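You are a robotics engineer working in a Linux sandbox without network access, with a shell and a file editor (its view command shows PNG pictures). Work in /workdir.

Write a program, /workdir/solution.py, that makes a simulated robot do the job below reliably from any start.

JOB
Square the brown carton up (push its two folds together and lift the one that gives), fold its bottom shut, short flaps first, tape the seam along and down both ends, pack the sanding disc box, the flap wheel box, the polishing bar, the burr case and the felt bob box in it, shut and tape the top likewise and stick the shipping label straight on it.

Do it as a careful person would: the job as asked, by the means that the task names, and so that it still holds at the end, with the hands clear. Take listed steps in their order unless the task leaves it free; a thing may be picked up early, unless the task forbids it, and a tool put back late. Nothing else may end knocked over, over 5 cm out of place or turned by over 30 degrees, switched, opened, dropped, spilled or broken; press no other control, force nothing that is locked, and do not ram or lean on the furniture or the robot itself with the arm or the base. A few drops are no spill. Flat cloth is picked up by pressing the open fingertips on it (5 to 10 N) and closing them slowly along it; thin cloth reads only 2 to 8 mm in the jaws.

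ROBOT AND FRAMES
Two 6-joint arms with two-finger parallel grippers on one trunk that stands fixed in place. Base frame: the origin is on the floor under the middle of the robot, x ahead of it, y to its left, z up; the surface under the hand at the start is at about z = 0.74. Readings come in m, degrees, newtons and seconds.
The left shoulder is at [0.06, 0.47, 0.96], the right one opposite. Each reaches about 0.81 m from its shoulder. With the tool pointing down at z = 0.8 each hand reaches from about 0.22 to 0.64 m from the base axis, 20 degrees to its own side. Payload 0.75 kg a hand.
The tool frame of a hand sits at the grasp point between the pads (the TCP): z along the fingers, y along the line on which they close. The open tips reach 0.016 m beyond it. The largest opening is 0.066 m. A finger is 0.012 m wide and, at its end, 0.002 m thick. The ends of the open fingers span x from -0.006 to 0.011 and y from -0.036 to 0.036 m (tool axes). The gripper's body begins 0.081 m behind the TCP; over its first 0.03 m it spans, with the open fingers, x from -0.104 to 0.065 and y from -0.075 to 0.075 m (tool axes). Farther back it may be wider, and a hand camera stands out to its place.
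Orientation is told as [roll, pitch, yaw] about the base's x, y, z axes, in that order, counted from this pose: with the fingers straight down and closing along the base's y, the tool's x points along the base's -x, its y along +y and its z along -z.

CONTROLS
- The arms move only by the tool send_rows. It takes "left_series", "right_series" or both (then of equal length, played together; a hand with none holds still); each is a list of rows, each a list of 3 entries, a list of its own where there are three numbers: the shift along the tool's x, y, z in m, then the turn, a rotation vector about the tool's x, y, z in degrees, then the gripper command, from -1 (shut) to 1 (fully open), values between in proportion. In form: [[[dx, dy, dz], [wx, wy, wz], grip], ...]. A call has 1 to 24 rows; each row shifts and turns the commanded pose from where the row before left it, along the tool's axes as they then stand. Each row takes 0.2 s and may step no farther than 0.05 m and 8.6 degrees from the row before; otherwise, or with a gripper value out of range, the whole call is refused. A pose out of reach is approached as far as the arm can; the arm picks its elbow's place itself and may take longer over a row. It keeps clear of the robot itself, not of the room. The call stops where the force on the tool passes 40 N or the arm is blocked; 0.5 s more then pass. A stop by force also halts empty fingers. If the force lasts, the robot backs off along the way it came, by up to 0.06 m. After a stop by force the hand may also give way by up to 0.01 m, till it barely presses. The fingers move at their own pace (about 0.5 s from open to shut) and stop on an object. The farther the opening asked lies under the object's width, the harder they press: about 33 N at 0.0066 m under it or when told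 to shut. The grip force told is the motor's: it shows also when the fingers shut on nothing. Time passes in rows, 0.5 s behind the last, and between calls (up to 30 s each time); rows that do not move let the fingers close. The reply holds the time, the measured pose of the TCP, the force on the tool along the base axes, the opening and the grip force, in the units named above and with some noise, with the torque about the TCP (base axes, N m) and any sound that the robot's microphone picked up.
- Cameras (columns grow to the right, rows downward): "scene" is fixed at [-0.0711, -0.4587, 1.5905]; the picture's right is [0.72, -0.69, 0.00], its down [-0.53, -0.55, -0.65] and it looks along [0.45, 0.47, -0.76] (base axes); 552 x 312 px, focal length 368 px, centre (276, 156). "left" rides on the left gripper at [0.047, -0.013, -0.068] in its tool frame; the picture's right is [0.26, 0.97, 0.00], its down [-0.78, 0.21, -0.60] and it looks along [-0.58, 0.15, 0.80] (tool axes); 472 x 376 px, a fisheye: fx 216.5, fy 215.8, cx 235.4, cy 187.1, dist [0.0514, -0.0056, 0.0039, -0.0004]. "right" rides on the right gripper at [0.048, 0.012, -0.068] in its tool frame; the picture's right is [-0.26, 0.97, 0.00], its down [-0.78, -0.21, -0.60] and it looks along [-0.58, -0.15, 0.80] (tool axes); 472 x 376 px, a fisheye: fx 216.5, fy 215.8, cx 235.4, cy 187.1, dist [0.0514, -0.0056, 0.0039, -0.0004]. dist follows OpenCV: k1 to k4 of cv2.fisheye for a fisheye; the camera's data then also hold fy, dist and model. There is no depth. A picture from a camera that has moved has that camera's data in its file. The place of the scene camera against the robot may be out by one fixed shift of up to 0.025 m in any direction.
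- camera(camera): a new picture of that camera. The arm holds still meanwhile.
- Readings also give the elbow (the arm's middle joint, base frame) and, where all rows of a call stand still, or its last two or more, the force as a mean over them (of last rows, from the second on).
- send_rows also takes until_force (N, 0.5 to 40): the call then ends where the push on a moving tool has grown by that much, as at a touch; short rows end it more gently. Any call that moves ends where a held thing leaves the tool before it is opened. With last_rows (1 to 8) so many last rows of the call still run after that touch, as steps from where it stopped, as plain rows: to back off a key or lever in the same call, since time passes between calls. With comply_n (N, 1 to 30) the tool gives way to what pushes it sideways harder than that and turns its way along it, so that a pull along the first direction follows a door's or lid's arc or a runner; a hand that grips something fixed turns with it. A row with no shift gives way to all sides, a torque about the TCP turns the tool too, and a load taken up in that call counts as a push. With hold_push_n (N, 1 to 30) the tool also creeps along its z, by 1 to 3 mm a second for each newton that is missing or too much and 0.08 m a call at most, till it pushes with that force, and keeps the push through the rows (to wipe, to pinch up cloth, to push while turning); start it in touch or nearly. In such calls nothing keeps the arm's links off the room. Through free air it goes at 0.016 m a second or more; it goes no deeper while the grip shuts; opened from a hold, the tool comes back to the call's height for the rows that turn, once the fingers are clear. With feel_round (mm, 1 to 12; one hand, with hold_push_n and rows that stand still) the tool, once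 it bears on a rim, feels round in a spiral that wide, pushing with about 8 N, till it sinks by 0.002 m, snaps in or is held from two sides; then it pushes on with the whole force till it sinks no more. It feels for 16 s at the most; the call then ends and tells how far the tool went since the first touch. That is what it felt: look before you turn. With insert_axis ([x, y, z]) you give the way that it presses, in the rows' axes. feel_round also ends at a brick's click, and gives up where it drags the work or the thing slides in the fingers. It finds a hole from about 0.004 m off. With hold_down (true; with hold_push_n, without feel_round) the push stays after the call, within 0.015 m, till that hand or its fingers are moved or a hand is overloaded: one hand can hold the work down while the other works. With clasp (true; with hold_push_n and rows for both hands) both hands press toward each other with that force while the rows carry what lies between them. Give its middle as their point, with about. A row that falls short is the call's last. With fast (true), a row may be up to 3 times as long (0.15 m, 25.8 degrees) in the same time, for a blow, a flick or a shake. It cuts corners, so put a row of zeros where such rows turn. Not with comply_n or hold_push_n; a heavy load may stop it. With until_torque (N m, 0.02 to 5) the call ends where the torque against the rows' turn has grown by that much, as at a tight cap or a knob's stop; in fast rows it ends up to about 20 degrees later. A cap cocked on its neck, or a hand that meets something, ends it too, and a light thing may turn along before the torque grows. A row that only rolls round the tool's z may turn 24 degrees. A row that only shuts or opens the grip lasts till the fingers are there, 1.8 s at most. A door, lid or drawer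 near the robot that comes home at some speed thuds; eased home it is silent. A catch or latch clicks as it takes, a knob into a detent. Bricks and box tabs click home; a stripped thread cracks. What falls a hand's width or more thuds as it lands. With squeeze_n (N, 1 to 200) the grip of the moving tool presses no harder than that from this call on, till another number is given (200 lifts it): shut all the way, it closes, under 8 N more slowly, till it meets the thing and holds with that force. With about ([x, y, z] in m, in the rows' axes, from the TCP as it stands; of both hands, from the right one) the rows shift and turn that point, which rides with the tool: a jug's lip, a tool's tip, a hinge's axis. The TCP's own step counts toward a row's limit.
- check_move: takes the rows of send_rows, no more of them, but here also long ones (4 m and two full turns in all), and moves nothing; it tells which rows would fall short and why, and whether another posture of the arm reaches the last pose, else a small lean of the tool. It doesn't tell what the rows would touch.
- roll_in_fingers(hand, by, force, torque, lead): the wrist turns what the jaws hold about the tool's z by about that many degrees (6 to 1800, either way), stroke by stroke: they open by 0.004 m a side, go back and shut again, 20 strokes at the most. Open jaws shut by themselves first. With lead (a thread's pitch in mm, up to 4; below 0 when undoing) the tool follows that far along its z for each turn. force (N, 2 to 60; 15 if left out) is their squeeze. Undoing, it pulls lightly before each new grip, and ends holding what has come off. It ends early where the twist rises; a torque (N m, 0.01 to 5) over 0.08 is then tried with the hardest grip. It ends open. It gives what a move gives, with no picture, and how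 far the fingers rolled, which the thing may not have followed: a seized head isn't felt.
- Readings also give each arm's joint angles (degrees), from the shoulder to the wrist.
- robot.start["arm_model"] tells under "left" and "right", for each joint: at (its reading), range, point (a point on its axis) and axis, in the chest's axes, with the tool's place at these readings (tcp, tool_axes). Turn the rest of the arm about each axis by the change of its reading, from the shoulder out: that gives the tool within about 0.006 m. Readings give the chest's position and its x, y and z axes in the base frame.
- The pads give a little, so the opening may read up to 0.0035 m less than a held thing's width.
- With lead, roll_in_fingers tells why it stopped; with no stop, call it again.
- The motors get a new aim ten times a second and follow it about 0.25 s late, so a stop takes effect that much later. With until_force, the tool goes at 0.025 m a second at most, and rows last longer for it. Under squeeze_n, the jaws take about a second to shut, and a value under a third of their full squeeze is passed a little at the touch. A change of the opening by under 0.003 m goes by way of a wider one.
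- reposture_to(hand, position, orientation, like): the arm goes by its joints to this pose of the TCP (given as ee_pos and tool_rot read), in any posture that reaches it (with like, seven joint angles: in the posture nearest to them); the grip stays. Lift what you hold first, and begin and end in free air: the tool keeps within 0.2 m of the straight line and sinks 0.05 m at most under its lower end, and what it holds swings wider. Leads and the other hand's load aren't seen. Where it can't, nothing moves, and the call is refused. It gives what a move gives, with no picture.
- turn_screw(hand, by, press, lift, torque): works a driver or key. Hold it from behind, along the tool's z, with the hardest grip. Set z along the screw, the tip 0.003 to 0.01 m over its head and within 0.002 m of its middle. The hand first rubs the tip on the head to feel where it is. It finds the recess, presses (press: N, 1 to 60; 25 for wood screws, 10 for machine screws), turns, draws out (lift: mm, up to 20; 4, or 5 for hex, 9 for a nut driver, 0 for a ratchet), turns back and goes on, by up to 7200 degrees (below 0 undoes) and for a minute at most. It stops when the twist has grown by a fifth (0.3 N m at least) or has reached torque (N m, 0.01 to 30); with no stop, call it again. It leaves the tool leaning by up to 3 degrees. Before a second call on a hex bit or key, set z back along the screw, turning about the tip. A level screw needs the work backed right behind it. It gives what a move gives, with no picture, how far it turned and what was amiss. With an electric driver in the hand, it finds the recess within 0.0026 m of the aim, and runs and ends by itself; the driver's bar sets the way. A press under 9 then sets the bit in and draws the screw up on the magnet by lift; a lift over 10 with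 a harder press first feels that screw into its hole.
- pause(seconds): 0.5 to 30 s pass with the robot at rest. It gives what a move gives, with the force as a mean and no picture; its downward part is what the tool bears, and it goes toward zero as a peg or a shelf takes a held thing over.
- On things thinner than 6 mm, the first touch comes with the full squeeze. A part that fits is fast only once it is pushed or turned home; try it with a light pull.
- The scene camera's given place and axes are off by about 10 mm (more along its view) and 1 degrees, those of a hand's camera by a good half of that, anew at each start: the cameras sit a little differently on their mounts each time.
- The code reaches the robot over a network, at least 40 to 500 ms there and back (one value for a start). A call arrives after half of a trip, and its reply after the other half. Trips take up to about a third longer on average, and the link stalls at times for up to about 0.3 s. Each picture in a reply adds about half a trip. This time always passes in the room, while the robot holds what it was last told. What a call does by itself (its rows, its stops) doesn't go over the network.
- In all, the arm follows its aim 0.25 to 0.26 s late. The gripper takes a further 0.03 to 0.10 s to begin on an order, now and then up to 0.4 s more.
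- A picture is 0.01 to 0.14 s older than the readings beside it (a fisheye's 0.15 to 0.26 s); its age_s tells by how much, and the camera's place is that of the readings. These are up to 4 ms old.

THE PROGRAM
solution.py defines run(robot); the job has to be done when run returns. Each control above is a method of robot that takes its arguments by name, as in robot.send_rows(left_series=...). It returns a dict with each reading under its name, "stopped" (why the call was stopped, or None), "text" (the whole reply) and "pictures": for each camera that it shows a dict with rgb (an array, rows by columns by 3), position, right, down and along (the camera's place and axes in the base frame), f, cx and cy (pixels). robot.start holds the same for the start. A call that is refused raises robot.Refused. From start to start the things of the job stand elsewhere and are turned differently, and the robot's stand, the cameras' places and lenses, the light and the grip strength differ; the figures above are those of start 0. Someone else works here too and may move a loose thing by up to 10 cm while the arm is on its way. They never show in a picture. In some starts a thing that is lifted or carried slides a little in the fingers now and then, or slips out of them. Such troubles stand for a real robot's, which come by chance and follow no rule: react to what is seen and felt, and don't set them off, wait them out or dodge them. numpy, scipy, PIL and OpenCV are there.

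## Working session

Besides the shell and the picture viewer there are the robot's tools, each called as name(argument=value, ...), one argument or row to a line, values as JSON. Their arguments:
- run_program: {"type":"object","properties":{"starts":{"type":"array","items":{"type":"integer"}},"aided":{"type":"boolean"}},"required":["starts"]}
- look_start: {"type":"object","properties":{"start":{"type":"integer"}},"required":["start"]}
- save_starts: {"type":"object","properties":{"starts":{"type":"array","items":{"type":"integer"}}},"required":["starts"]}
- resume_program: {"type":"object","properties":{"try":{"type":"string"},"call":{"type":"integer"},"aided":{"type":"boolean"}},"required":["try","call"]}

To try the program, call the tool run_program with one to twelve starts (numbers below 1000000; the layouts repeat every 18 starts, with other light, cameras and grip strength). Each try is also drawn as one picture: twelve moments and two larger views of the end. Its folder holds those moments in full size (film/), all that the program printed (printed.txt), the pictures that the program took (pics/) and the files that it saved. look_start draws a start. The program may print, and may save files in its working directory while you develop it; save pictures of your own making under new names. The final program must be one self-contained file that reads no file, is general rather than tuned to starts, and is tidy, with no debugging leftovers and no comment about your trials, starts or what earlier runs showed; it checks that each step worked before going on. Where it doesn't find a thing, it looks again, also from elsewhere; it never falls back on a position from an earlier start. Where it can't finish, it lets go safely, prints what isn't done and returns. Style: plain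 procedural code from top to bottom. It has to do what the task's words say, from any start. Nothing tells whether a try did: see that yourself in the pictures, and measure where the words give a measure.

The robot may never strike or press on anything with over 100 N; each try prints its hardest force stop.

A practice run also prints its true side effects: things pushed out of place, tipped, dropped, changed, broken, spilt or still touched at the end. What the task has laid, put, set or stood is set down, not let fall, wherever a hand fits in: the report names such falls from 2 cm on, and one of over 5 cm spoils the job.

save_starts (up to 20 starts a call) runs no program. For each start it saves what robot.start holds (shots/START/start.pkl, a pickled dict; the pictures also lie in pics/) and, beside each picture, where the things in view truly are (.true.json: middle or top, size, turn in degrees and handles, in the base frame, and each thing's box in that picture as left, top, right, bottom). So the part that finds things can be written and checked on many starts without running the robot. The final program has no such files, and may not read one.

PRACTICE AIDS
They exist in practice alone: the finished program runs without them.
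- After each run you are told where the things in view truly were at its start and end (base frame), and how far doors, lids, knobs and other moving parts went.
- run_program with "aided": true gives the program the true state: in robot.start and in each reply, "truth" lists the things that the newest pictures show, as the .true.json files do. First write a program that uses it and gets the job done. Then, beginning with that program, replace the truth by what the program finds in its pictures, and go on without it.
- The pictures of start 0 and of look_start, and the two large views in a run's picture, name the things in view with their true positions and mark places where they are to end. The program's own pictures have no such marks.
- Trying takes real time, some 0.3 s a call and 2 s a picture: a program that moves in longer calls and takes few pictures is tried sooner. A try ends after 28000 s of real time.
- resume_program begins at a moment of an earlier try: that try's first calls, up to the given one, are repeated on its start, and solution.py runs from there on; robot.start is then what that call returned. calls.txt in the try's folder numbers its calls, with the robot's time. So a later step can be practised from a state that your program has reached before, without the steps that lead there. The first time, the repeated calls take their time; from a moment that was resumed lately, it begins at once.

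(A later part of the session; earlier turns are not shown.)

```bash
cd /workdir && cat src/d_carton.py src/e_tape.py
```

```text
# ---------------------------------------------------------------- squaring up

def carton_points(box):
    """Points along the edges of the walls and flaps, in the carton's upright frame."""
    spots = grid([-1, -0.5, 0, 0.5, 1], [1], [-1, 1])
    return apply(inverse(level_frame(box)), np.vstack([apply(T, spots * half) for T, half in carton_blocks(box)]))


def crowding(points, blocks, least=0.004):
    return tightness((gaps(points[None], 0, blocks)[0] - least) / 0.012)


def squaring(opened, left_roll, right_roll, floor=0.0):
    """Raises the right fold against the left hand, then bends the tube well past square so that it stays open.

    The frame lies on the table under the left fold; opened is the angle that the short walls have at the start.
    A fold gives only if it is pushed right on its crease, so the right fingertip first feels for the table: floor.
    """
    def left(x, z, tilt, push=ZERO):
        return touch(vec(x, 0, z), pointing(0, 90 - tilt, left_roll), 0, push)

    def right(angle, x=0.0, z=0.0, tilt=15, push=ZERO, finger=1):
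        fold = 2 * vec(HALF_LENGTH + HALF_WIDTH * cos(angle), 0, HALF_WIDTH * sin(angle)) + [-0.006, 0, floor + 0.004]
        return touch(fold + [x, 0, z], pointing(180, 90 - tilt, right_roll), OPEN, push, y=-finger * sin(right_roll) * OPEN / 2)

    def tilt(angle):
        return np.interp(angle, [60, 65, 85, 98], [35, 38, 46, 50])

    def squeeze(angle, step, rows=1):
        force = np.interp(angle, [7, 12, 25, 40, 60], [16, 14, 8, 4, 2]) * EX
        return beat(step, rows, left=left(-0.006, 0, tilt(angle), force - 2 * UP), right=right(angle, push=-force))

    room, low = max(0, 0.11 * cos(opened) - 0.01), -0.0102 * (opened < 4)
    feeling = [beat(step, left=left(-0.006, z, tilt(opened), -force * UP), right=right(opened, 0.014, low + z, push=-force * UP))
               for z, step, force in ((0.09, 0, 0), (0.013, 0.015, 0), (0, 0.003, 2))]
    lifting = [beat(0.003, right=right(opened, 0.011)), beat(0.003, right=right(opened)), squeeze(opened, 0.004, 4),
               *(squeeze(angle, 0.002 + angle / 5000) for angle in (7, 12, 25) if angle > opened)]
    bending = [*(squeeze(angle, 0.01) for angle in (40, 50, 60) if angle > opened),
               beat(0.003, left=left(-0.006, 0.008, tilt(opened) + 2, 2 * EX)),
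               *(beat(0.012, left=left(room - 0.006, 0.01, tilt(angle), 2 * EX), right=right(angle, room, z, push=-2 * EX))
                 for angle, z in ((65, -0.003), (85, -0.007), (98, -0.012)) if angle > opened),
               beat(0.003, right=right(98, room, -0.018, 10, -2 * EX)),
               beat(left=left(room - 0.09, 0.04, 50)), beat(left=left(room - 0.2, 0.15, 40)),
               *(beat(0.008, right=right(angle, room - 0.065, 0.001, 0, -force * UP, -1))
                 for angle, force in ((110, 5), (120, 5), (130, 6), (136, 8)))]
    leaving = [beat(0.01, right=right(angle, room - 0.06, z, 0, finger=-1))
               for angle, z in ((130, 0.004), (115, 0.006), (100, 0.011), (90, 0.036))]
    return feeling, lifting, bending, leaving


def dragging(start, goal, style):
    """Two fingertips press on the flat carton and draw it along."""
    def finger(side, share, z, force):
        hand = HANDS[side > 0]
        along, across, elevation = style[3:] if side > 0 else style[:3]
        point = apply(placed(*(start + (goal - start) * share)), vec(side * along, across, z))
        return touch(point, pointing(bearing(hand, point), elevation), 0, -force * UP, x=0.0085)

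    return [both(finger, 0, 0.08, 0), both(finger, 0, 0.025, 0, step=0.015), both(finger, 0, 0.007, 0, step=0.004),
            both(finger, 0, 0.006, 5, rows=2), both(finger, 0.5, 0.006, 5, step=0.006), both(finger, 1, 0.006, 5, step=0.006),
            both(finger, 1, 0.02, 0, step=0.005), both(finger, 1, 0.08, 0)]


def open_carton():
    """Squares the carton up, or first draws it to where both folds can be got at."""
    box, blocks, opened = S.box, blocks_but('carton'), 90 - S.box[SHEAR]
    rolls = [(a, b) for a in (90, -90) for b in (90, -90)]
    traces = [trace(sum(squaring(opened, *roll)[:3], [])) for roll in rolls]
    swept = grid(np.linspace(-0.185, 0.185, 15), np.linspace(-0.124, 0.124, 11), [0.025])

    def fold_frame(x):
        return placed(*x[:3]) @ shifted(-HALF_LENGTH - HALF_WIDTH * cos(opened), x[3], 0)

    def cost(x):
        return (strain(traces[int(x[4])], blocks, fold_frame(x)) + crowding(apply(placed(*x[:3]), swept), blocks, 0)
                + tightness(vec(x[0] - S.edge - 0.06) / 0.02) + 5 * abs(x[3]) + norm((x[:3] - box[:3]) * [4, 4, 0.01]))

    def scripts(floor=0.0):
        return [set_at(fold_frame(here), part) for part in squaring(opened, *rolls[int(here[4])], floor)]

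    def span():
        return norm((measured('right') - measured('left'))[:2, 3])

    x = np.r_[box[:3], 0, 0]
    here, here_cost = best_figures(cost, x, x - [0, 0, 0, 0.025, 0], x + [0, 0, 0, 0.025, 3.99], 4)
    if opened < 8 and here_cost > 2.5 + 2 * S.drags:
        there, there_cost = best_figures(cost, here, [0.3, -0.08, -115, -0.025, 0], [0.56, 0.16, -65, 0.025, 3.99], 35)
        if there_cost < here_cost - 0.5:
            style, _ = best_figures(lambda y: strain(trace(dragging(box[:3], there[:3], y)), blocks) + norm(y[1::3]) * 8,
                                    [0.1, 0, 80] * 2, [0.07, -0.03, 65] * 2, [0.14, 0.03, 85] * 2, 6)
            S.drags += 1
            return work(dragging(box[:3], there[:3], style), changed(box, slice(3), there[:3]))
    go_to_start(sum(scripts(), []))
    if review([take_view(hand) for hand in HANDS]):
        return
    middle = apply(placed(*box[:3]), 0.025 * cos(opened) * EX)
    work(scripts()[0], changed(box, [0, 1, SHEAR], [middle[0], middle[1], 0]), sum(scripts()[1:], []))
    _, lifting, bending, leaving = scripts(np.clip((measured('right') - meant('right'))[2, 3] - 0.0015, -0.003, 0.003))
    perform(lifting[:1])
    learn_lag(['right'], 1)
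    perform(lifting[1:3])
    before = span()
    perform(lifting[2:])
    if opened < 8 and before - span() < 0.009:
        perform(lifting[::-1])
        raise Trouble('the folds do not give')
    perform(bending)
    wait(20 if opened < 60 else 10)
    perform(leaving)


# ---------------------------------------------------------------- turning and shifting the carton

def tipped(box):
    """The carton after a quarter turn that takes its top away from the robot."""
    upper, lower = (np.full(4, 90.0 * (box[end].mean() > 45)) for end in (UPPER, LOWER))
    return np.r_[box[:3], 0, upper, lower, 0] if box[ROLL] else np.r_[box[:3], 0, lower, upper, 90]


def carton_way(box, goal):
    """The poses through which the carton's upright frame is taken to the goal: first along the bench, then over."""
    before, after = (level_frame(b)[2, 3] - TABLE for b in (box, goal))
    way = [placed(*(box + (goal - box) * t)[:3], TABLE + before) for t in np.linspace(0, 1, 2 + int(abs(goal[2] - box[2]) / 10))]
    return way + [placed(*goal[:3], TABLE + before * cos(tip) + after * sin(tip)) @ turned(EX, -tip)
                  for tip in range(15, 91, 15) if box[ROLL] != goal[ROLL]]


def clasping(way, lift, force, style):
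    """Both hands press on the end walls and take the carton along its way."""
    up = way[-1][2, :3]

    def hand(side, T, rise, gap, push):
        cone, lean = style[2:4] if side > 0 else style[:2]
        axes = turned(EX, atan(-up[1], up[2]) / 2 - lean) @ pointing(90 + 90 * side, cone)
        pose = touch(side * (HALF_LENGTH + BOARD + gap) * EX + style[4] * up, axes, x=-0.0035).pose
        return act(shifted(0, 0, rise) @ T @ pose, 0.05, -side * push * T[:3, 0])

    return [both(hand, way[0], 0.07, 0.028, 0), both(hand, way[0], 0, 0.014, 0, step=0.018), both(hand, way[0], 0, 0, 0, step=0.004),
            both(hand, way[0], 0, -0.002, force, rows=3), *(both(hand, T, lift, -0.002, force, step=0.01, rows=2) for T in way),
            both(hand, way[-1], -0.001, -0.002, force, step=0.003), both(hand, way[-1], 0, 0.008, 0, step=0.003),
            both(hand, way[-1], 0.07, 0.028, 0, step=0.018)]


def move_carton(goal, jobs):
    """Brings the carton, shaped like goal, to the place that suits the traced scripts of the next jobs best."""
    box, blocks, points = S.box, blocks_but('carton'), carton_points(S.box)
    tipping = box[ROLL] != goal[ROLL]
    lift, force = (0.012, 5) if tipping else (0.002, 7) if S.packed else (0.008, 5)
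    walls = carton_blocks(box)

    def cost(x):
        way = carton_way(box, changed(goal, slice(3), x[:3]))
        script = clasping(way, lift, force, x[3:])
        hands = np.vstack([apply(a.pose, HAND_BODY) for a in script[2].acts.values()])
        station = placed(*x[:3], way[-1][2, 3])
        return (strain(trace(script), blocks) + crowding(hands, walls, 0)
                + crowding(np.vstack([apply(T, points) for T in way[2:]]), blocks) + tightness(vec(x[0] - S.edge - 0.055) / 0.03)
                + sum(strain(traces, blocks, station, loads) for traces, loads in jobs))

    x, _ = best_figures(cost, [*box[:3], 42, 0, 42, 0, 0.008], [0.3, -0.1, -110, 30, -40, 30, -40, 0],
                        [0.52, 0.14, -60 if tipping else -15, 65, 30, 65, 30, 0.016], 45)
    goal = changed(goal, [0, 1, 2, SHEAR], [*x[:3], 0])
    work(clasping(carton_way(box, goal), lift, force, x[3:]), goal)


def tip_carton(*jobs):
    goal = tipped(S.box)
    work_until(lambda: S.box[ROLL] == goal[ROLL], move_carton, goal, jobs)


def shift_carton(*jobs):
    def worst():
        return max(strain(traces, blocks_but('carton'), level_frame(S.box), loads) for traces, loads in jobs)

    if worst() > 3:
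        work_until(lambda: worst() < 3 * UNFIT, lambda: move_carton(S.box, jobs))


# ---------------------------------------------------------------- flaps

def on_flap(wall, angle, radius, off=0.003):
    """A spot on an upper flap, off outside its inner face, and the direction that folds the flap in."""
    T = wall_frames(0)[wall] @ shifted(0, 0, SHORT_HINGE if wall < 2 else LONG_HINGE) @ turned(EX, angle)
    return apply(T, vec(0, off, radius)), -T[:3, 1]


def short_folding():
    """Both short flaps are bent far in, as they spring back."""
    def hand(side, angle, elevation, radius, force):
        spot, inward = on_flap(int(side < 0), angle, radius)
        return touch(spot, pointing(90 + 90 * side, elevation), 0.045, force * inward, x=-0.0035 if angle < elevation else 0.0085)

    stages = [(0, 30, 0.046, 0), (20, 33, 0.046, 3), (45, 35, 0.04, 4), (70, 35, 0.038, 4), (90, 38, 0.034, 5),
              (105, 46, 0.03, 6), (118, 52, 0.028, 7), (131, 53, 0.028, 8)]
    return ([both(hand, -40, 30, 0.07, 0), both(hand, -20, 30, 0.046, 0, step=0.01), *(both(hand, *s, step=0.004) for s in stages)],
            [both(hand, 90, 50, 0.032, 0, step=0.005), both(hand, 45, 45, 0.05, 0, step=0.01), both(hand, -30, 40, 0.1, 0)])


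def spreading():
    """Both long flaps are bent outward, to let the hands in."""
    def hand(side, angle, radius, force):
        spot, inward = on_flap(2 + (side > 0), angle, radius, -0.003)
        return touch(spot, turned(EX, side * (angle + 20) * 0.3) @ pointing(90 + 90 * side, 60), 0, -force * inward, x=0.0085)

    return ([both(hand, 8, 0.11, 0), both(hand, 15, 0.058, 0, step=0.012),
             *(both(hand, angle, 0.058, 4, step=0.005) for angle in (-10, -30, -55, -78))],
            [both(hand, angle, radius, 0, step=0.012) for angle, radius in ((-50, 0.058), (-20, 0.06), (-5, 0.12))])


def long_folding(lean=0, skew=0):
    """The open left hand keeps the short flaps down while the right folds the near long flap, then it folds the far one.

    The right hand straddles the carton's edge, so that the carton cannot slide away from the left.
    """
    def wedge(x, z):
        return touch(vec(x, 0.027, z), pointing(90, 90), OPEN)

    def near(angle, force=0, off=ZERO):
        spot, inward = on_flap(3, angle, 0.046)
        return touch(spot + off, pointing(90, 48, -90) @ turned(EY, lean), OPEN, force * inward, y=-0.034)

    def far(angle, force=0, off=ZERO):
        spot, inward = on_flap(2, angle, 0.056)
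        return touch(spot + off, turned(EX, -10) @ pointing(skew, 25 + angle / 6), 0, force * inward, x=0.0085)

    return ([beat(left=wedge(-0.14, 0.1), right=near(0, 0, vec(0, -0.065, -0.005))), beat(0.02, left=wedge(0, 0.075)),
             beat(0.005, left=wedge(0, 0.035)), *(beat(0.005, right=near(angle, 5)) for angle in (0, 20, 45, 70, 90)),
             beat(rows=2, right=near(90, 12)), beat(0.012, left=wedge(0, 0.08)), beat(left=wedge(-0.13, 0.12)),
             beat(left=far(0, 0, vec(-0.05, 0.06, 0.05))), beat(0.02, left=far(0, 0, vec(0, 0.06, -0.012))),
             *(beat(0.005, left=far(angle, 5)) for angle in (0, 20, 45, 70, 90)), beat(rows=2, left=far(90, 8))],
            [beat(0.008, left=far(60), right=near(60)), beat(0.02, left=far(30, 0, vec(0, 0.03, 0.04)), right=near(30, 0, vec(0, -0.04, 0.04)))])


def bend(scripts, seconds, flaps, angle):
    """Plays a folding script on the carton and holds its end, so that the creases set."""
    folding, leaving = (set_at(level_frame(S.box), script) for script in scripts)
    work(folding, changed(S.box, flaps, angle), leaving)
    wait(seconds)
    perform(leaving)


def job(script, **loads):
    return trace(script), loads


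def fold_short_flaps():
    shift_carton(job(short_folding()[0]))
    work_until(lambda: S.box[SHORT].min() > 55, bend, short_folding(), 12, SHORT, 81)


def spread_long_flaps():
    work_until(lambda: S.box[LONG].max() < -22, bend, spreading(), 0.5, LONG, -37)


# ---------------------------------------------------------------- taping

ROLLER = vec(0.105, -0.061, 0)                  # in the gun's frame, whose origin is the middle of the roll
GUN_GRASP = shifted(-0.087, -0.0275, -0.006) @ pointing(0, 90, 180)


def gun_hold(along=0.0, droop=47.5):
    """The tool's pose in the gun's frame, once the gun has sagged in the fingers as far as it goes."""
    return shifted(-0.0915 + along, -0.029, -0.011) @ pointing(0, 90 - droop, 180)


def gun_load(hold):
    rim = [vec(0.053 * cos(a), 0.053 * sin(a), z) for a in range(0, 360, 45) for z in (-0.029, 0.026)]
    points = np.vstack([rim, ROLLER + grid([0.01], [-0.012, 0.012], [-0.03, 0.026]), grid([-0.19], [-0.027], [-0.017, 0.014])])
    return load_of(apply(inverse(hold), points), 4.5, apply(inverse(hold), vec(-0.015, -0.01, 0)), apply(inverse(hold), ROLLER))


def taping(hold, first=(0, 50), second=(-90, 35)):
    """The roller runs up the +x end, along the seam and down the other end, while the left hand keeps the flaps down."""
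    def gun(x, z, lead, along=0.0, down=0.0, tilt=0):
        pose = shifted(x, -0.002, z) @ turned(EX, 90) @ turned(UP, lead - 90) @ turned(EY, tilt) @ shifted(-ROLLER)
        return act(pose @ hold, 0, vec(along, 0, -down))

    def astride(x, z, force=0):
        return touch(vec(x, 0, LID + z), pointing(*first), OPEN, -force * UP, x=0.0085)

    def aside(x, y, z, force=0):
        return touch(vec(x, y, LID + z), pointing(*second), 0.04, -force * UP, x=0.0085)

    end, top = HALF_LENGTH + BOARD + 0.012, LID + 0.01
    return [beat(left=astride(-0.07, 0.08), right=gun(end + 0.03, 0.035, -2)),
            beat(0.01, left=astride(-0.07, 0.06), right=gun(end + 0.015, 0.012, -6)),
            beat(0.006, left=astride(-0.07, 0, 8)), beat(0.005, left=astride(-0.07, 0, 12), right=gun(end, 0.01, -6, -2)),
            beat(rows=4, right=gun(end, 0.012, -6, -7.5)), beat(0.005, right=gun(end, 0.046, -6, -7.5)),
            beat(0.005, right=gun(0.092, top, -6)), beat(rows=4, right=gun(0.09, top, -6, down=7)),
            beat(0.005, right=gun(0.04, top, 4, down=7)),
            beat(0.005, left=astride(-0.07, 0.02)), beat(left=astride(-0.11, 0.03)), beat(left=aside(-0.08, 0.07, 0.04)),
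            beat(0.02, left=aside(-0.03, 0.058, 0.02)), beat(0.005, left=aside(-0.03, 0.058, -0.002, 12)),
            beat(0.005, right=gun(-0.105, top, 45, down=7)), beat(0.005, right=gun(-end - 0.0025, 0.036, 55)),
            beat(rows=6, right=gun(-end, 0.034, 58, 11, tilt=2)), beat(0.005, right=gun(-end, -0.01, 58, 11, tilt=2)),
            beat(rows=5, right=gun(-end, -0.012, 55)), beat(0.01, right=gun(-end - 0.025, 0.01, 40)),
            beat(0.02, right=gun(-end - 0.05, 0.11, 10)), beat(0.006, left=aside(-0.03, 0.058, 0.015)),
            beat(left=aside(-0.03, 0.11, 0.06))]


def hover_over(it, hand, plan):
    """Brings the hand over a thing and looks again, as it may have been moved. Returns plan() for where it lies now."""
    for _ in range(3):
        go_to_start(plan()[0])
        before = S.pose[it.name]
        pose, score = refine(it, np.r_[before[:2, 3], yaw_of(before)], [take_view(hand)])
        if score:
            note_place(it, pose)
            return plan()
        find(it, hand)
    raise Trouble('the %s does not stay where it was seen' % it.name)


def over_gun(x, z, opening=0.0):
    return act(S.pose[GUN.name] @ shifted(x, 0, z) @ GUN_GRASP, opening)


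def put_gun_back():
    """Sets the roller down first and lets the gun turn in a light grip until it lies."""
    S.blocks.pop(GUN.name, None)
    carry_out([beat(right=over_gun(0.06, 0.2)), beat(0.012, right=over_gun(0.06, 0.15))])
    set_jaws('right', 0, squeeze_n=12)
    perform([beat(0.008, right=over_gun(0.192 * (1 - cos(a)), 0.192 * sin(a))) for a in range(45, -1, -9)])
    S.load['right'] = load_of()
    set_jaws('right', 0.045, squeeze_n=200)
    note_place(GUN, S.pose[GUN.name])
    perform([beat(0.02, right=over_gun(0, 0.1, 0.045))])


def take_gun():
    """Picks the gun up and returns how it sits in the hand."""
    find(GUN, 'right')
    hover_over(GUN, 'right', lambda: [[beat(right=over_gun(0.04, 0.12, OPEN))]])
    carry_out([beat(right=over_gun(0, 0.08, 0.05)), beat(0.012, right=over_gun(0, 0.045, 0.05)), beat(0.01, right=over_gun(0, 0, 0.05))])
    if not 0.012 < set_jaws('right', 0, squeeze_n=16) < 0.026:
        set_jaws('right', 0.05, squeeze_n=200)
        raise Trouble('the fingers have missed the handle of the tape gun')
    perform([beat(0.01, right=over_gun(0.025, 0.1))])
    S.load['right'] = gun_load(gun_hold())
    del S.blocks[GUN.name]
    perform([beat(0.01, right=over_gun(0.06, 0.19))])
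    set_jaws('right', 0, squeeze_n=200)

    def shape(x):
        return moved(measured('right') @ inverse(gun_hold(*x)), GUN.shape)

    x = guess = vec(0, 47.5)
    views = look(shape(x)[0][0][:3, 3], ['left'], 25, 0.3)
    proofs = [evidence(GUN, views[0], shape(x)[0][0][:3, 3], 0.15)]
    x, _ = best_figures(lambda y: -support(shape(y), proofs), x, [-0.02, 0], [0.02, 90], 8)
    x = fit_edges(GUN, shape, x, guess, vec(0.002, 3), views, (5, 3, 2))
    if abs(x[1] - guess[1]) > 10 or agreement(GUN, shape(x), views)[0] < 0.7:
        put_gun_back()
        raise Trouble('the tape gun does not sit in the hand as it should')
    return gun_hold(*x)


def lay_tape():
    hold = insist(take_gun)
    try:
        work(set_at(level_frame(S.box), taping(hold)), changed(S.box, UPPER, 90))
    except Trouble:
        back_off()
    rest('left')
    insist(put_gun_back)


def is_taped():
    """Both long flaps lie flat, and each end is more orange in the middle than beside it."""
    if S.box[LONG].min() < 80:
        return False
    T = level_frame(S.box)
    for hand in HANDS:
        end = vec(SIDE[hand] * (HALF_LENGTH + BOARD), 0, 0.02)
        view, = look(apply(T, end), [hand], 45, 0.22, 60 * (hand == 'right'))
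    return True


def fold_long_flaps():
    jobs = [job(long_folding()[0]), job(taping(gun_hold()), right=gun_load(gun_hold()))]

    def fold():
        shift_carton(*jobs)
        bend(long_folding(), 12, LONG, 55)

    work_until(lambda: S.box[LONG].min() > 42, fold)
    shift_carton(jobs[1])


def tape_seam():
    work_until(is_taped, lay_tape)
```

```bash
cd /workdir && cat src/f_pack.py src/g_label.py dev/harness.py dev/mock.py dev/map.py mk.py s.sh
```

```text
# ---------------------------------------------------------------- packing

PITCHES = range(-24, 43, 6)


def item_hold(it, pitch):
    """The tool's pose in an item's frame: across its width, leaning along its length."""
    depth = min(0.009, it.size[2] - 0.016)
    return shifted(0, 0, it.size[2] / 2 - depth) @ pointing(0, 90 - pitch) @ shifted(-0.0025, 0, -0.007)


def picking(it, hand, pitch, turn):
    T, wide = S.pose[it.name] @ turned(UP, turn) @ item_hold(it, pitch), min(OPEN, it.size[1] + 0.018)
    return [beat(step, **{hand: act(T @ shifted(0, 0, -back), opening)})
            for back, opening, step in ((0.08, OPEN, 0.03), (0.04, wide, 0.012), (0, wide, 0.008))]


def placing(it, hand, pitch, turn, roll, mirror):
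    """Sets an item down on its inner edge, with the hand leaning toward the carton's middle."""
    x, y = it.slot * mirror
    half = np.sign(y) * it.size[1] / 2
    T = (level_frame(S.box) @ shifted(x, y - half, 0.001 - SHORT_HINGE) @ turned(EX, np.sign(y) * roll)
         @ shifted(0, half, it.size[2] / 2) @ turned(UP, turn) @ item_hold(it, pitch))
    inward = level_frame(S.box)[:3, :3] @ vec(-0.1 * x, -0.15 * y, 0)
    ways = [(inward + 0.19 * UP, 0, 0), (inward + 0.055 * UP, 0, 0.018), (0.04 * UP, 0, 0.007), (ZERO, 0, 0.005),
            (0.03 * UP + inward, it.size[1] + 0.007, 0.005), (inward + 0.17 * UP, it.size[1] + 0.007, 0.025)]
    return [beat(step, **{hand: act(shifted(way) @ T, opening)}) for way, opening, step in ways]


def hand_for(it):
    return 'left' if S.pose[it.name][1, 3] > 0 else 'right'


def packing_plan(it, mirror):
    """The best scripts to pick an item up and to set it in its slot, the hand's pitch on it, and their strain."""
    hand = hand_for(it)
    walls = [(T @ shifted(0, 0.02, 0), half + [0, 0.02, 0]) for k, (T, half) in enumerate(carton_blocks(S.box)) if k % 3 < 2]
    around, within = blocks_but(it.name), walls + [b for name in S.packed for b in S.blocks[name]]
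    turns = range(0, 360, 90 if it.size[0] == it.size[1] else 180)

    def best(scripts, blocks):
        return min(((strain(trace(script), blocks), script) for script in scripts), key=lambda tried: tried[0])

    plans = []
    for pitch in PITCHES:
        pick = best([picking(it, hand, pitch, turn) for turn in turns], around)
        place = best([placing(it, hand, pitch, turn, roll, mirror) for turn in (0, 180) for roll in (15, 21)], within)
        plans.append((pick[1], place[1], pitch, pick[0] + place[0]))
    return min(plans, key=lambda plan: plan[3])


def in_carton(it, hand):
    """Looks into the carton, and notes the item as packed if it lies there."""
    T = level_frame(S.box)
    view, = look(T[:3, 3], [hand], 80, 0.27)
    places = apply(inverse(T), on_level(view, np.argwhere(np.isin(view.kind, it.colours))[:, ::-1], TABLE + 0.008 + it.size[2]))
    places = places[(np.abs(places[:, :2]) < [HALF_LENGTH, HALF_WIDTH]).all(1)]
    if len(places) < 200:
        return False
    note_place(it, T @ shifted(np.median(places, axis=0) - it.size[2] / 2 * UP))
    S.packed.append(it.name)
    return True


def pack_item(it, mirror):
    hand = hand_for(it)
    rest(OTHER[hand])
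    pick, place, pitch, _ = hover_over(it, hand, lambda: packing_plan(it, mirror))
    carry_out(pick)
    if abs(set_jaws(hand, 0, squeeze_n=20) + 0.002 - it.size[1]) > 0.005:
        set_jaws(hand, OPEN)
        raise Trouble('the fingers have missed the %s' % it.name)
    S.load[hand] = load_of(apply(inverse(item_hold(it, pitch)), corners_of(it.shape)), 1)
    del S.blocks[it.name]
    try:
        perform([beat(0.015, **{hand: act(shifted(0, 0, 0.07) @ meant(hand))})])
        carry_out(place[:4])
    finally:
        S.load[hand] = load_of()
    set_jaws(hand, it.size[1] + 0.007, squeeze_n=200)
    perform(place[4:])
    if not in_carton(it, hand):
        raise Trouble('the %s is not in the carton' % it.name)


def reaching_in():
    """Stands for the packing when a place for the carton is chosen: each hand upright over its middle."""
    return [job([beat(**{hand: touch(vec(0, 0, z), pointing(90 + 90 * SIDE[hand], 90))}) for z in (-0.03, 0.15)]) for hand in HANDS]


def pack():
    mirror = min(CORNERS[::2, :2], key=lambda signs: sum(packing_plan(it, signs)[3] for it in ITEMS))
    for it in ITEMS:
        insist(pack_item, it, mirror)
        see_carton()
    for it in ITEMS:
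        del S.blocks[it.name]


# ---------------------------------------------------------------- the label

LABEL_PLACE = shifted(0, HALF_WIDTH / 2, LID)


def pinch(style, x, z, opening=0.0):
    """The left hand on the label's free end, moved by x and z in the label's frame."""
    skew, pitch, roll = style
    return touch(vec(x - 0.032, 0, z), pointing(skew, pitch, math.copysign(90, roll)), opening)


def peeling(style):
    return [beat(left=pinch(style, -0.05, 0.03, 0.026)), beat(0.01, left=pinch(style, -0.028, 0, 0.026)),
            beat(0.006, left=pinch(style, 0, 0, 0.026)), beat(rows=5, left=pinch(style, 0, 0)),
            beat(0.004, left=pinch(style, -0.014, 0.01)), beat(0.005, left=pinch(style, -0.034, 0.03)),
            beat(0.01, left=pinch(style, -0.06, 0.09))]


def sticking(style):
    """The right hand pins the label down while the left lets go, and then dabs it on all along."""
    def finger(x, z, force=0):
        return touch(vec(x, 0, z), pointing(107, 55), 0, -force * UP, x=0.0085)

    script = [beat(left=pinch(style, 0.008, 0.07), right=finger(0.06, 0.09)), beat(0.01, left=pinch(style, 0.008, 0.045)),
              beat(0.005, left=pinch(style, 0, 0.009), right=finger(0.025, 0.04)), beat(0.006, right=finger(0.025, 0)),
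              beat(rows=3, right=finger(0.025, -0.001, 6)), beat(rows=4, left=pinch(style, 0, 0.011, 0.01)),
              beat(0.004, left=pinch(style, -0.03, 0.011, 0.01)), beat(left=pinch(style, -0.08, 0.07, 0.01))]
    for x in (0.025, 0.039, 0.012, 0, -0.013, -0.026, -0.039):
        script += [beat(0.015, right=finger(x, 0.012)), beat(0.005, right=finger(x, -0.001)),
                   beat(rows=3, right=finger(x, -0.001, 7)), beat(0.005, right=finger(x, 0.012))]
    return script + [beat(right=finger(0, 0.07))]


def stick_label():
    rest('right')
    source, place = find(LABEL, 'left'), level_frame(S.box) @ LABEL_PLACE

    def cost(x):
        return (strain(trace(peeling(x)), blocks_but(LABEL.name), source)
                + strain(trace(sticking(x)[:8]), blocks_but('carton'), place) + abs(x[0]) / 25 + abs(x[1] - 22) / 15)

    style, _ = best_figures(cost, [0, 22, 1], [-30, 20, -1], [30, 36, 1], 12)
    carry_out(set_at(source, peeling(style)))
    go_to_start(set_at(place, sticking(style)))
    look(place[:3, 3] + 0.05 * UP, ['right'], 55, 0.22)
    carry_out(set_at(place, sticking(style)))
    see_carton()
    look(place[:3, 3], ['right'], 70, 0.22)


# ---------------------------------------------------------------- the job

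def square_up():
    S.drags = 0
    work_until(lambda: abs(S.box[SHEAR]) < 15, open_carton, tries=6)


def turn_over():
    tip_carton()
    tip_carton(job(spreading()[0]), job(short_folding()[0]), *reaching_in())


STEPS = [('finding the things', survey),
         ('squaring the carton up', square_up),
         ('turning it bottom up', lambda: tip_carton(job(short_folding()[0]))),
         ('folding the short bottom flaps', fold_short_flaps),
         ('folding the long bottom flaps', fold_long_flaps),
         ('taping the bottom', tape_seam),
         ('turning it top up', turn_over),
         ('spreading the top flaps', spread_long_flaps),
         ('packing the five things', pack),
         ('folding the short top flaps', fold_short_flaps),
         ('folding the long top flaps', fold_long_flaps),
         ('taping the top', tape_seam),
         ('sticking the label on', stick_label)]


def finish():
    rest(*HANDS)


def run(robot):
    begin(robot)
    S.packed = []
    for k, (_, step) in enumerate(STEPS):
        try:
            step()
        except (Trouble, robot.Refused) as trouble:
            print('Stopped, as %s. Not done: %s.' % (trouble, ', '.join(name for name, _ in STEPS[k:])))
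            break
    finish()


# ================= dev harness
import pickle, base64, zlib, time, traceback
np.set_printoptions(precision=3, suppress=True, linewidth=220)
LOG, TRUTH, OUTF, N = [], {}, [], [CALL0]
def say(*a):
    if not OUTF: OUTF.append(open('out.txt', 'w'))
    OUTF[0].write('%d t%d ' % (N[0], S.last.get('t', 0)) + ' '.join(map(str, a)) + '\n'); OUTF[0].flush()
class Tap:
    def __init__(s, robot): s.r = robot; s.start = robot.start; s.Refused = robot.Refused
    def __getattr__(s, name):
        def call(**k):
            r = getattr(s.r, name)(**k); N[0] += 1
            d = {a: b for a, b in r.items() if a not in ('pictures', 'text')}
            d['pictures'] = {c: {a: b for a, b in p.items() if a != 'rgb'} for c, p in r.get('pictures', {}).items()}
            TRUTH.update({t['name']: dict(t, call=N[0]) for t in r.get('truth', [])})
            who = [f.name for f in traceback.extract_stack()]
            LOG.append((name, dict({a: dict(getattr(S, a)) for a in ('q', 'aim', 'way', 'bias', 'push', 'opening')}, call=N[0], who=who[who.index('run'):]), d))
            if r.get('stopped') or 'out of reach' in r.get('text', ''): say('STOP', r.get('stopped'), r['text'][:160].replace('\n', ' '))
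            if r.get('heard'): say('heard', r['heard'])
            return r
        return call
def true_box():
    T = {n[13:]: t for n, t in TRUTH.items() if n.startswith('brown carton')}
    if '' not in T or 'back wall' not in T: return ''
    old = lambda t: '?' * (t['call'] < N[0] - 2)
    c = (np.array(T['']['centre']) + T['back wall']['centre']) / 2
    ax = max((t for n, t in T.items() if n.endswith('flap') and n[0] in 'fb'), key=lambda t: t['call'])['axis']
    w = max((T[n] for n in T if n.endswith('wall')), key=lambda t: t['call'])
    s = '(%.1f %.1f %.0f)%s yaw %.1f tilt %s wall %s%s' % (*(c * 1000), old(T['']) or old(T['back wall']), wrap(atan(ax[1], ax[0]) + 70, 180) - 70, T[''].get('tilt'), 180 - w['now'] if 'back' in w['name'] else w['now'], old(w))
    for end in ('bottom', 'top'):
        s += ' ' + end[0] + '[' + ' '.join('%d%s' % (T[n]['now'], old(T[n])) if n in T else '-' for n in ['%s %s flap' % (k, end) for k in ('right', 'left', 'back', 'front')]) + ']'
    return s
def show_box(b): return '(%.1f %.1f) yaw %.1f wall %.0f up%s low%s roll %d' % (b[0] * 1000, b[1] * 1000, b[2], 90 - b[3], b[UPPER].round().astype(int), b[LOWER].round().astype(int), b[ROLL])
def save_state():
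    d = {k: v for k, v in vars(S).items() if k != 'robot'}; d['last'] = {k: v for k, v in S.last.items() if k != 'pictures'}
    open('state_%d.pkl' % N[0], 'wb').write(zlib.compress(pickle.dumps(d)))
def caller(): return [f.name for f in traceback.extract_stack() if f.name not in ('work', 'carry_out', 'insist', 'caller', 'wrapped', '<lambda>', 'after_perform', 'perform')][-1]
def after(name, hook):
    f = globals()[name]
    def wrapped(*a, **k):
        t = time.process_time(); r = f(*a, **k); S.cpu = time.process_time() - t; hook(r, *a); return r
    globals()[name] = wrapped
def snap(*cams):
    for c in cams or ['scene']: S.robot.camera(camera=c)
def hands_text(hands): return ' '.join('%s err%s F%s w%.1f' % (h[0], ((measured(h) - meant(h))[:3, 3] * 1000).round().astype(int), np.round(S.last[h + '_ft_force']).astype(int), S.last[h + '_grip_width'] * 1000) for h in hands)
def after_perform(r, script):
    say('  ', caller(), hands_text(sorted({h for b in script for h in b.acts})), '|', true_box() if len(script) > 1 else '')
    if len(script) > 2 and S.step in SNAP: snap()
def after_note(r, it, pose):
    t = TRUTH.get(it.name)
    if t:
        P = placed(*t['centre'][:2], t['yaw'] + 90 * (it is LABEL), t['centre'][2]) @ shifted(vec(.0355, .0105, 0) * (it is GUN))
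    say('   place', it.name, pose[:3, 3], round(yaw_of(pose)), *(['err', ((pose - P)[:3, 3] * 1000).round(1), round(wrap(yaw_of(pose) - yaw_of(P), 90), 1), 'tilt', t.get('tilt')] if t else []))
after('perform', after_perform); after('note_place', after_note)
after('see_carton', lambda r, *a: (say(' SEEN', show_box(S.box), 'cpu %.0f' % S.cpu), TRUTH and say(' TRUE', true_box()), save_state()))
after('calibrate', lambda r: say(' errors', *[S.errors[h][:6].round(1) for h in HANDS], 'bias', *[S.bias[h].round(2) for h in HANDS], '\n SEEN', show_box(S.box), '\n TRUE', true_box()))
after('agreement', lambda r, it, *a: it is CARTON and S.step and say('   agreement %.2f %.2f' % r))
_trouble_init = Trouble.__init__
def _noted(self, *a): _trouble_init(self, *a); say('TROUBLE', *a, [f.name for f in traceback.extract_stack() if f.name != 'wrapped'][-6:-1])
Trouble.__init__ = _noted
def run(robot):
    if RESUME:
        vars(S).update(pickle.loads(zlib.decompress(base64.b64decode(RESUME)))); S.robot = Tap(robot)
    else:
        S.step = 0; S.last = robot.start; begin(Tap(robot)); S.packed = []
    result = 'ok'
    try:
        if 'experiment' in globals(): experiment()
        else:
            for S.step in range(S.step if FIRST is None else FIRST, min(LAST + 1, len(STEPS))):
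                save_state(); say('STEP', S.step, STEPS[S.step][0]); STEPS[S.step][1]()
            S.step += 1; save_state()
            if LAST >= len(STEPS): finish()
    except Trouble as e: result = 'FAILED in %d: %s' % (S.step, e)
    except Exception: result = 'CRASH in %d' % S.step; say(traceback.format_exc()[-1200:])
    say('END', result, 'cpu', round(time.process_time())); print(result)
    pickle.dump(LOG, open('log.pkl', 'wb'))
# kinematic mock with perception replaced by truth/expectation.  usage: mock.py starts... [-n last_step] [-v]
import os
os.environ['OMP_NUM_THREADS']=os.environ['OPENBLAS_NUM_THREADS']='1'
import sys,pickle,json,time,glob,numpy as np,traceback
np.set_printoptions(precision=3,suppress=True,linewidth=200)
for f in sorted(glob.glob('/workdir/src/[a-w]_*.py')): exec(compile(open(f).read(),f,'exec'))
exec(open('/workdir/dev/explain.py').read())
LAY=pickle.load(open('/workdir/dev/layouts.pkl','rb')); OUT=[]
def say(*a): OUT.append(' '.join(map(str,a)))
class R:
    t=0; Refused=KeyboardInterrupt; pics=0
    def rep(s):
        r=dict(s.start,stopped=None,text='t:',t=round(s.t,1))
        for h in HANDS:
            r[h+'_joint angles']=np.insert(S.q[h]*JOINT_SIGN[h],2,0)
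            near=min(ITEMS+[GUN],key=lambda it:norm(apply(S.pose[it.name],-.09*EX*(it is GUN))-meant(h)[:3,3])); r[h+'_grip_width']=S.opening[h] or (.018 if near is GUN else near.size[1])
            if len(S.load[h].points): r[h+'_grip_width']=S.last[h+'_grip_width']
        return r
    def send_rows(s,left_series=(),right_series=(),**k):
        for r in [*left_series,*right_series]: assert norm(np.array(r[0]))<=.05 and norm(np.array(r[1]))<=8.6 and abs(r[2])<=1,r
        s.t+=.8+.2*len(left_series or right_series); return s.rep()
    def pause(s,seconds): s.t+=seconds; return s.rep()
def take_view(h): S.robot.pics+=1
def see_carton(*a): look(level_frame(S.box)[:3,3],HANDS,42,.34); believe(S.box)
def locate(it,views): return S.pose[it.name]
def reposture(h,q): S.q[h]=q; S.aim[h]=aim_for(h,q,ZERO); S.robot.t+=2; return True
def refine(it,x,views): return S.pose[it.name],1
evidence=lambda *a:0; support=lambda *a:0; fit_edges=lambda it,sh,x,g,*a:g; agreement=lambda *a:(1,1)
def in_carton(it,hand):
    look(level_frame(S.box)[:3,3],[hand],80,.27); note_place(it,level_frame(S.box)@shifted(*(it.slot*S.mirror),it.size[2]/2-.044)); S.packed.append(it.name); return True
_pi=pack_item
def pack_item(it,mirror): S.mirror=mirror; p=packing_plan(it,mirror); VERB and say('  ',it.name,mirror,p[2:]); _pi(it,mirror)
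def back_off(): say('  TROUBLE',traceback.format_exc().split('\n')[-2])
_co=carry_out
def carry_out(script):
    who=[f.name for f in traceback.extract_stack() if f.name not in('work','carry_out','insist')][-1]
    m=explain(trace(script),blocks_but('carton',*[it.name for it in ITEMS if who=='pack_item'],*[GUN.name]*('gun' in who),*['label']*('label' in who)),S.load)
    if VERB or m[0][0]<.12: say('  ',who,' '.join('%s=%.2f'%(n,v) for v,n in m[:4] if v<(.8 if VERB else .3)))
    _co(script)
def one(s):
    OUT.clear(); t0=time.time(); r=R(); r.start=pickle.load(open(f'/workdir/shots/{s}/start.pkl','rb')); begin(r); S.packed=[]; L=LAY[s]
    del S.blocks['unseen']; S.edge=L['edge']; S.blocks['leaflet']=L['leaflet']
    for it in [GUN,LABEL]+ITEMS: note_place(it,L[it.name])
    believe(changed(FLAT,slice(3),L['flat'])); S.blocks['wall']=[wall_at(L.get('wall',.62))]; rest(*HANDS); say('== %d'%s,L['flat'],'edge',round(S.edge,2))
    for name,step in STEPS[1:LAST+1]:
        t=time.time(); b=S.box
        try: step()
        except Exception: say(traceback.format_exc()[-700:]); break
        if VERB or (b[:3]!=S.box[:3]).any(): say(' ',name,S.box[:3],'sim',round(r.t),'cpu',round(time.time()-t))
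    say(' total sim',round(r.t),'pics',r.pics,'cpu',round(time.time()-t0)); print('\n'.join(OUT),flush=True)
A=sys.argv[1:]; VERB='-v' in A; LAST=99
if '-n' in A: LAST=int(A.pop(A.index('-n')+1))
if __name__=='__main__':
    from multiprocessing import Pool
    Pool(2).map(one,[int(a) for a in A if a.isdigit()],1)
import sys; ARG=sys.argv[1:]; sys.argv=['x']; __name__='m'
exec(open('/workdir/dev/mock.py').read())
r=R(); r.start=pickle.load(open('/workdir/shots/0/start.pkl','rb')); begin(r); del S.blocks['unseen']; S.blocks['wall']=[wall_at(.615)]
def show(name,jobs,z,yaws,at=None):
    print(name,'z',z,'(rows x .50..0.32, cols y .12..-.09)'); print('     '+''.join('%-10d'%y for y in yaws))
    for x in np.arange(.5,.31,-.03):
        print('%.2f '%x+'  '.join(''.join('.' if c>=10 else '%d'%c for c in [min(strain(t,blocks_but(),placed(x,y,yaw,TABLE+z),l) for t,l in jobs) for y in np.arange(.12,-.1,-.03)]) for yaw in yaws))
    for a in at or []:
        print(a,' '.join('%s=%.2f'%(n,v) for v,n in explain(jobs[0][0],blocks_but(),jobs[0][1],placed(*a,TABLE+z))[:5] if v<.8))
HI,LO=.1238,.052
for a in ARG: exec(a)
#!/usr/bin/env python3
"""mk.py final | mk.py [last=N] [first=N] [snap=1,2] [@run_start:call] [extra.py]"""
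import sys,glob,base64
src=''.join(open(f).read() for f in sorted(glob.glob('/workdir/src/[a-w]_*.py')))
A=sys.argv[1:]
if A!=['final']:
    o=dict(a.split('=') for a in A if '=' in a); R=None; call=0
    for a in A:
        if a[0]=='@':
            r,call=a[1:].split(':'); n,s=r.split('_'); d='%03d_start%s'%(int(n),s)
            R=base64.b64encode(open('/workdir/runs/%s/state_%s.pkl'%(d,call),'rb').read()); print('resume',d,call)
    src+='\nRESUME=%r\nCALL0=%s\nLAST=%s\nFIRST=%s\nSNAP=[%s]\n'%(R,call,o.get('last',99),o.get('first'),o.get('snap',''))
    src+=open('/workdir/dev/harness.py').read()
    for a in A:
        if a.endswith('.py'): src+='\n'+open(a).read()
compile(src,'s','exec'); open('/workdir/solution.py','w').write(src); print(len(src.splitlines()),'lines')
#!/bin/bash
# s.sh RUN [first step] [egrep pattern]
date +%T; for d in runs/$(printf %03d $1)_*; do echo "=== $d"; sed -n "/STEP ${2:-0} /,\$p" $d/out.txt | egrep "${3:-STEP|SEEN|TRUE|TROUBLE|STOP|END|heard|Error}" | cut -c1-${4:-150}; done
```

```bash
cd /workdir && cat rep.py dev/explain.py && cat dev/lg.py mont.py crop.py | head -80; ls runs | tail -12
```

```text
def rep(f,*pairs):
    p='/workdir/src/%s.py'%f if '/' not in f else f; s=open(p).read()
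    for a,b in zip(pairs[::2],pairs[1::2]):
        assert s.count(a)==1,(s.count(a),a); s=s.replace(a,b)
    open(p,'w').write(s)
def fun(f,new):
    """replace top-level function(s) by name"""
    import re
    p='/workdir/src/%s.py'%f; s=open(p).read(); last=None
    for part in re.split(r'\n\n\n(?=def )',new.strip('\n')):
        name=re.match(r'def (\w+)',part).group(1); m=re.search(r'^def %s\(.*?(?=\n\n\n|\n?\Z)'%name,s,re.S|re.M)
        if m: s=s[:m.start()]+part+s[m.end():]; last=m.start()+len(part)
        else:
            last=len(s.rstrip('\n')) if last is None else last; s=s[:last]+'\n\n\n'+part+s[last:]; last+=3+len(part)
    open(p,'w').write(s)
def explain(traces, blocks, loads, T=np.eye(4)):
    out, bodies = [], []
    names = {id(b): n[:6] for n, bs in [('robot', ROBOT_PARTS), *S.blocks.items()] for b in bs}
    for hand, (poses, _, openings) in traces.items():
        Q = postures(hand, T @ poses); bodies.append(body(hand, Q, openings, loads.get(hand, load_of()))); h = hand[0]; n = len(Q)
        M = np.minimum(Q - LOWEST, HIGHEST - Q) / EASE
        out += [(M[:, j].min(), '%s.q%d(%d)@%d/%d' % (h, j + 1, Q[M[:, j].argmin(), j], M[:, j].argmin(), n)) for j in range(6)]
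        out.append(((np.abs(Q[:, 4]).min() - STRAIGHT) / 10, '%s.straight@%d/%d' % (h, np.abs(Q[:, 4]).argmin(), n)))
        G = (gaps(*bodies[-1], blocks) - .002) / .012
        out += [(G[:, j].min(), '%s.%s@%d/%d' % (h, names.get(id(b), 'b%d' % j), G[:, j].argmin(), n)) for j, b in enumerate(blocks)]
        if n > 1: D = np.abs(np.diff(Q, axis=0)).max(1); out.append(((80 - D.max()) / 25, '%s.jump@%d/%d' % (h, D.argmax(), n)))
        out.append(((bodies[-1][0][:, len(FINGERS):len(FINGERS) + len(HAND_BODY), 2].min() - TABLE - .003) / .006, h + '.table'))
    if len(bodies) == 2: g = gap_between(*bodies) / .012; out.append((g.min(), 'hands@%d/%d' % (g.argmin(), n)))
    return sorted(out)
# lg.py run_start first last : per-call hand state + true box
import sys; A=sys.argv[1:]
exec(open('/workdir/dev/ds.py').read().replace("if os.path.exists('/workdir/view/a.png'): os.remove('/workdir/view/a.png')",''))
for f in sorted(glob.glob('/workdir/src/[a-w]_*.py')): exec(compile(open(f).read(),f,'exec'))
CALL0=0; SNAP=[]; H=open('/workdir/dev/harness.py').read(); exec(H[:H.index("after('perform'")])
def rundir(r): n,s=r.split('_'); return '/workdir/runs/%03d_start%s'%(int(n),s)
def state(d,call):
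    n=max(c for c in (int(f.split('_')[-1][:-4]) for f in glob.glob(d+'/state_*')) if c<=call)
    vars(S).update(pickle.loads(zlib.decompress(open(d+'/state_%d.pkl'%n,'rb').read()))); return n
if __name__=='__main__':
    d=rundir(A[0]); state(d,int(A[1]))
    for name,st,r in pickle.load(open(d+'/log.pkl','rb')):
        N[0]=st['call']; TRUTH.update({t['name']:dict(t,call=N[0]) for t in r.get('truth',[])})
        if int(A[1])<=N[0]<=int(A[2]) and 't' in r:
            S.last=r; S.q=st['q']; print(N[0],r['t'],[w for w in st['who'] if w not in('wrapped','call','play','perform','work','carry_out')][-1],hands_text(HANDS),'|',true_box(),r.get('heard') or '')
import sys,cv2,numpy as np,glob
# usage: mont.py out scale cols files...
out,sc,cols=sys.argv[1],float(sys.argv[2]),int(sys.argv[3])
ims=[]
for f in sys.argv[4:]:
    im=cv2.imread(f)
    if f.endswith('left.png') or f.endswith('right.png'): im=im[::-1,::-1]
    im=cv2.resize(im,None,fx=sc,fy=sc,interpolation=cv2.INTER_CUBIC if sc>1 else cv2.INTER_AREA)
    p=f.split('/')
    cv2.putText(im,(p[1] if len(p)>2 else '')+' '+p[-1][:-4],(4,14),0,0.45,(0,255,255),1)
    ims.append(im)
H=max(i.shape[0] for i in ims);W=max(i.shape[1] for i in ims)
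rows=(len(ims)+cols-1)//cols
M=np.zeros((H*rows,W*cols,3),np.uint8)
for k,i in enumerate(ims): M[k//cols*H:k//cols*H+i.shape[0],k%cols*W:k%cols*W+i.shape[1]]=i
cv2.imwrite(out,M)
#!/usr/bin/env python3
# crop.py scale file:x0,y0,x1,y1 ...  -> view/a.png
import sys,cv2,numpy as np
sc=float(sys.argv[1]); ims=[]
for a in sys.argv[2:]:
    f,_,b=a.partition(':'); im=cv2.imread(f)
    if f.endswith('left.png') or f.endswith('right.png'): im=im[::-1,::-1]
    if b: x0,y0,x1,y1=map(int,b.split(',')); im=im[y0:y1,x0:x1]
    ims.append(cv2.resize(im,None,fx=sc,fy=sc,interpolation=cv2.INTER_CUBIC))
H=max(i.shape[0] for i in ims)
cv2.imwrite('view/a.png',np.hstack([np.pad(i,((0,H-i.shape[0]),(0,4),(0,0))) for i in ims]))
043_start7
043_start8
043_start9
044_start0
044_start13
044_start5
045_start13
046_start0
046_start13
046_start2
046_start5
047_start2
```

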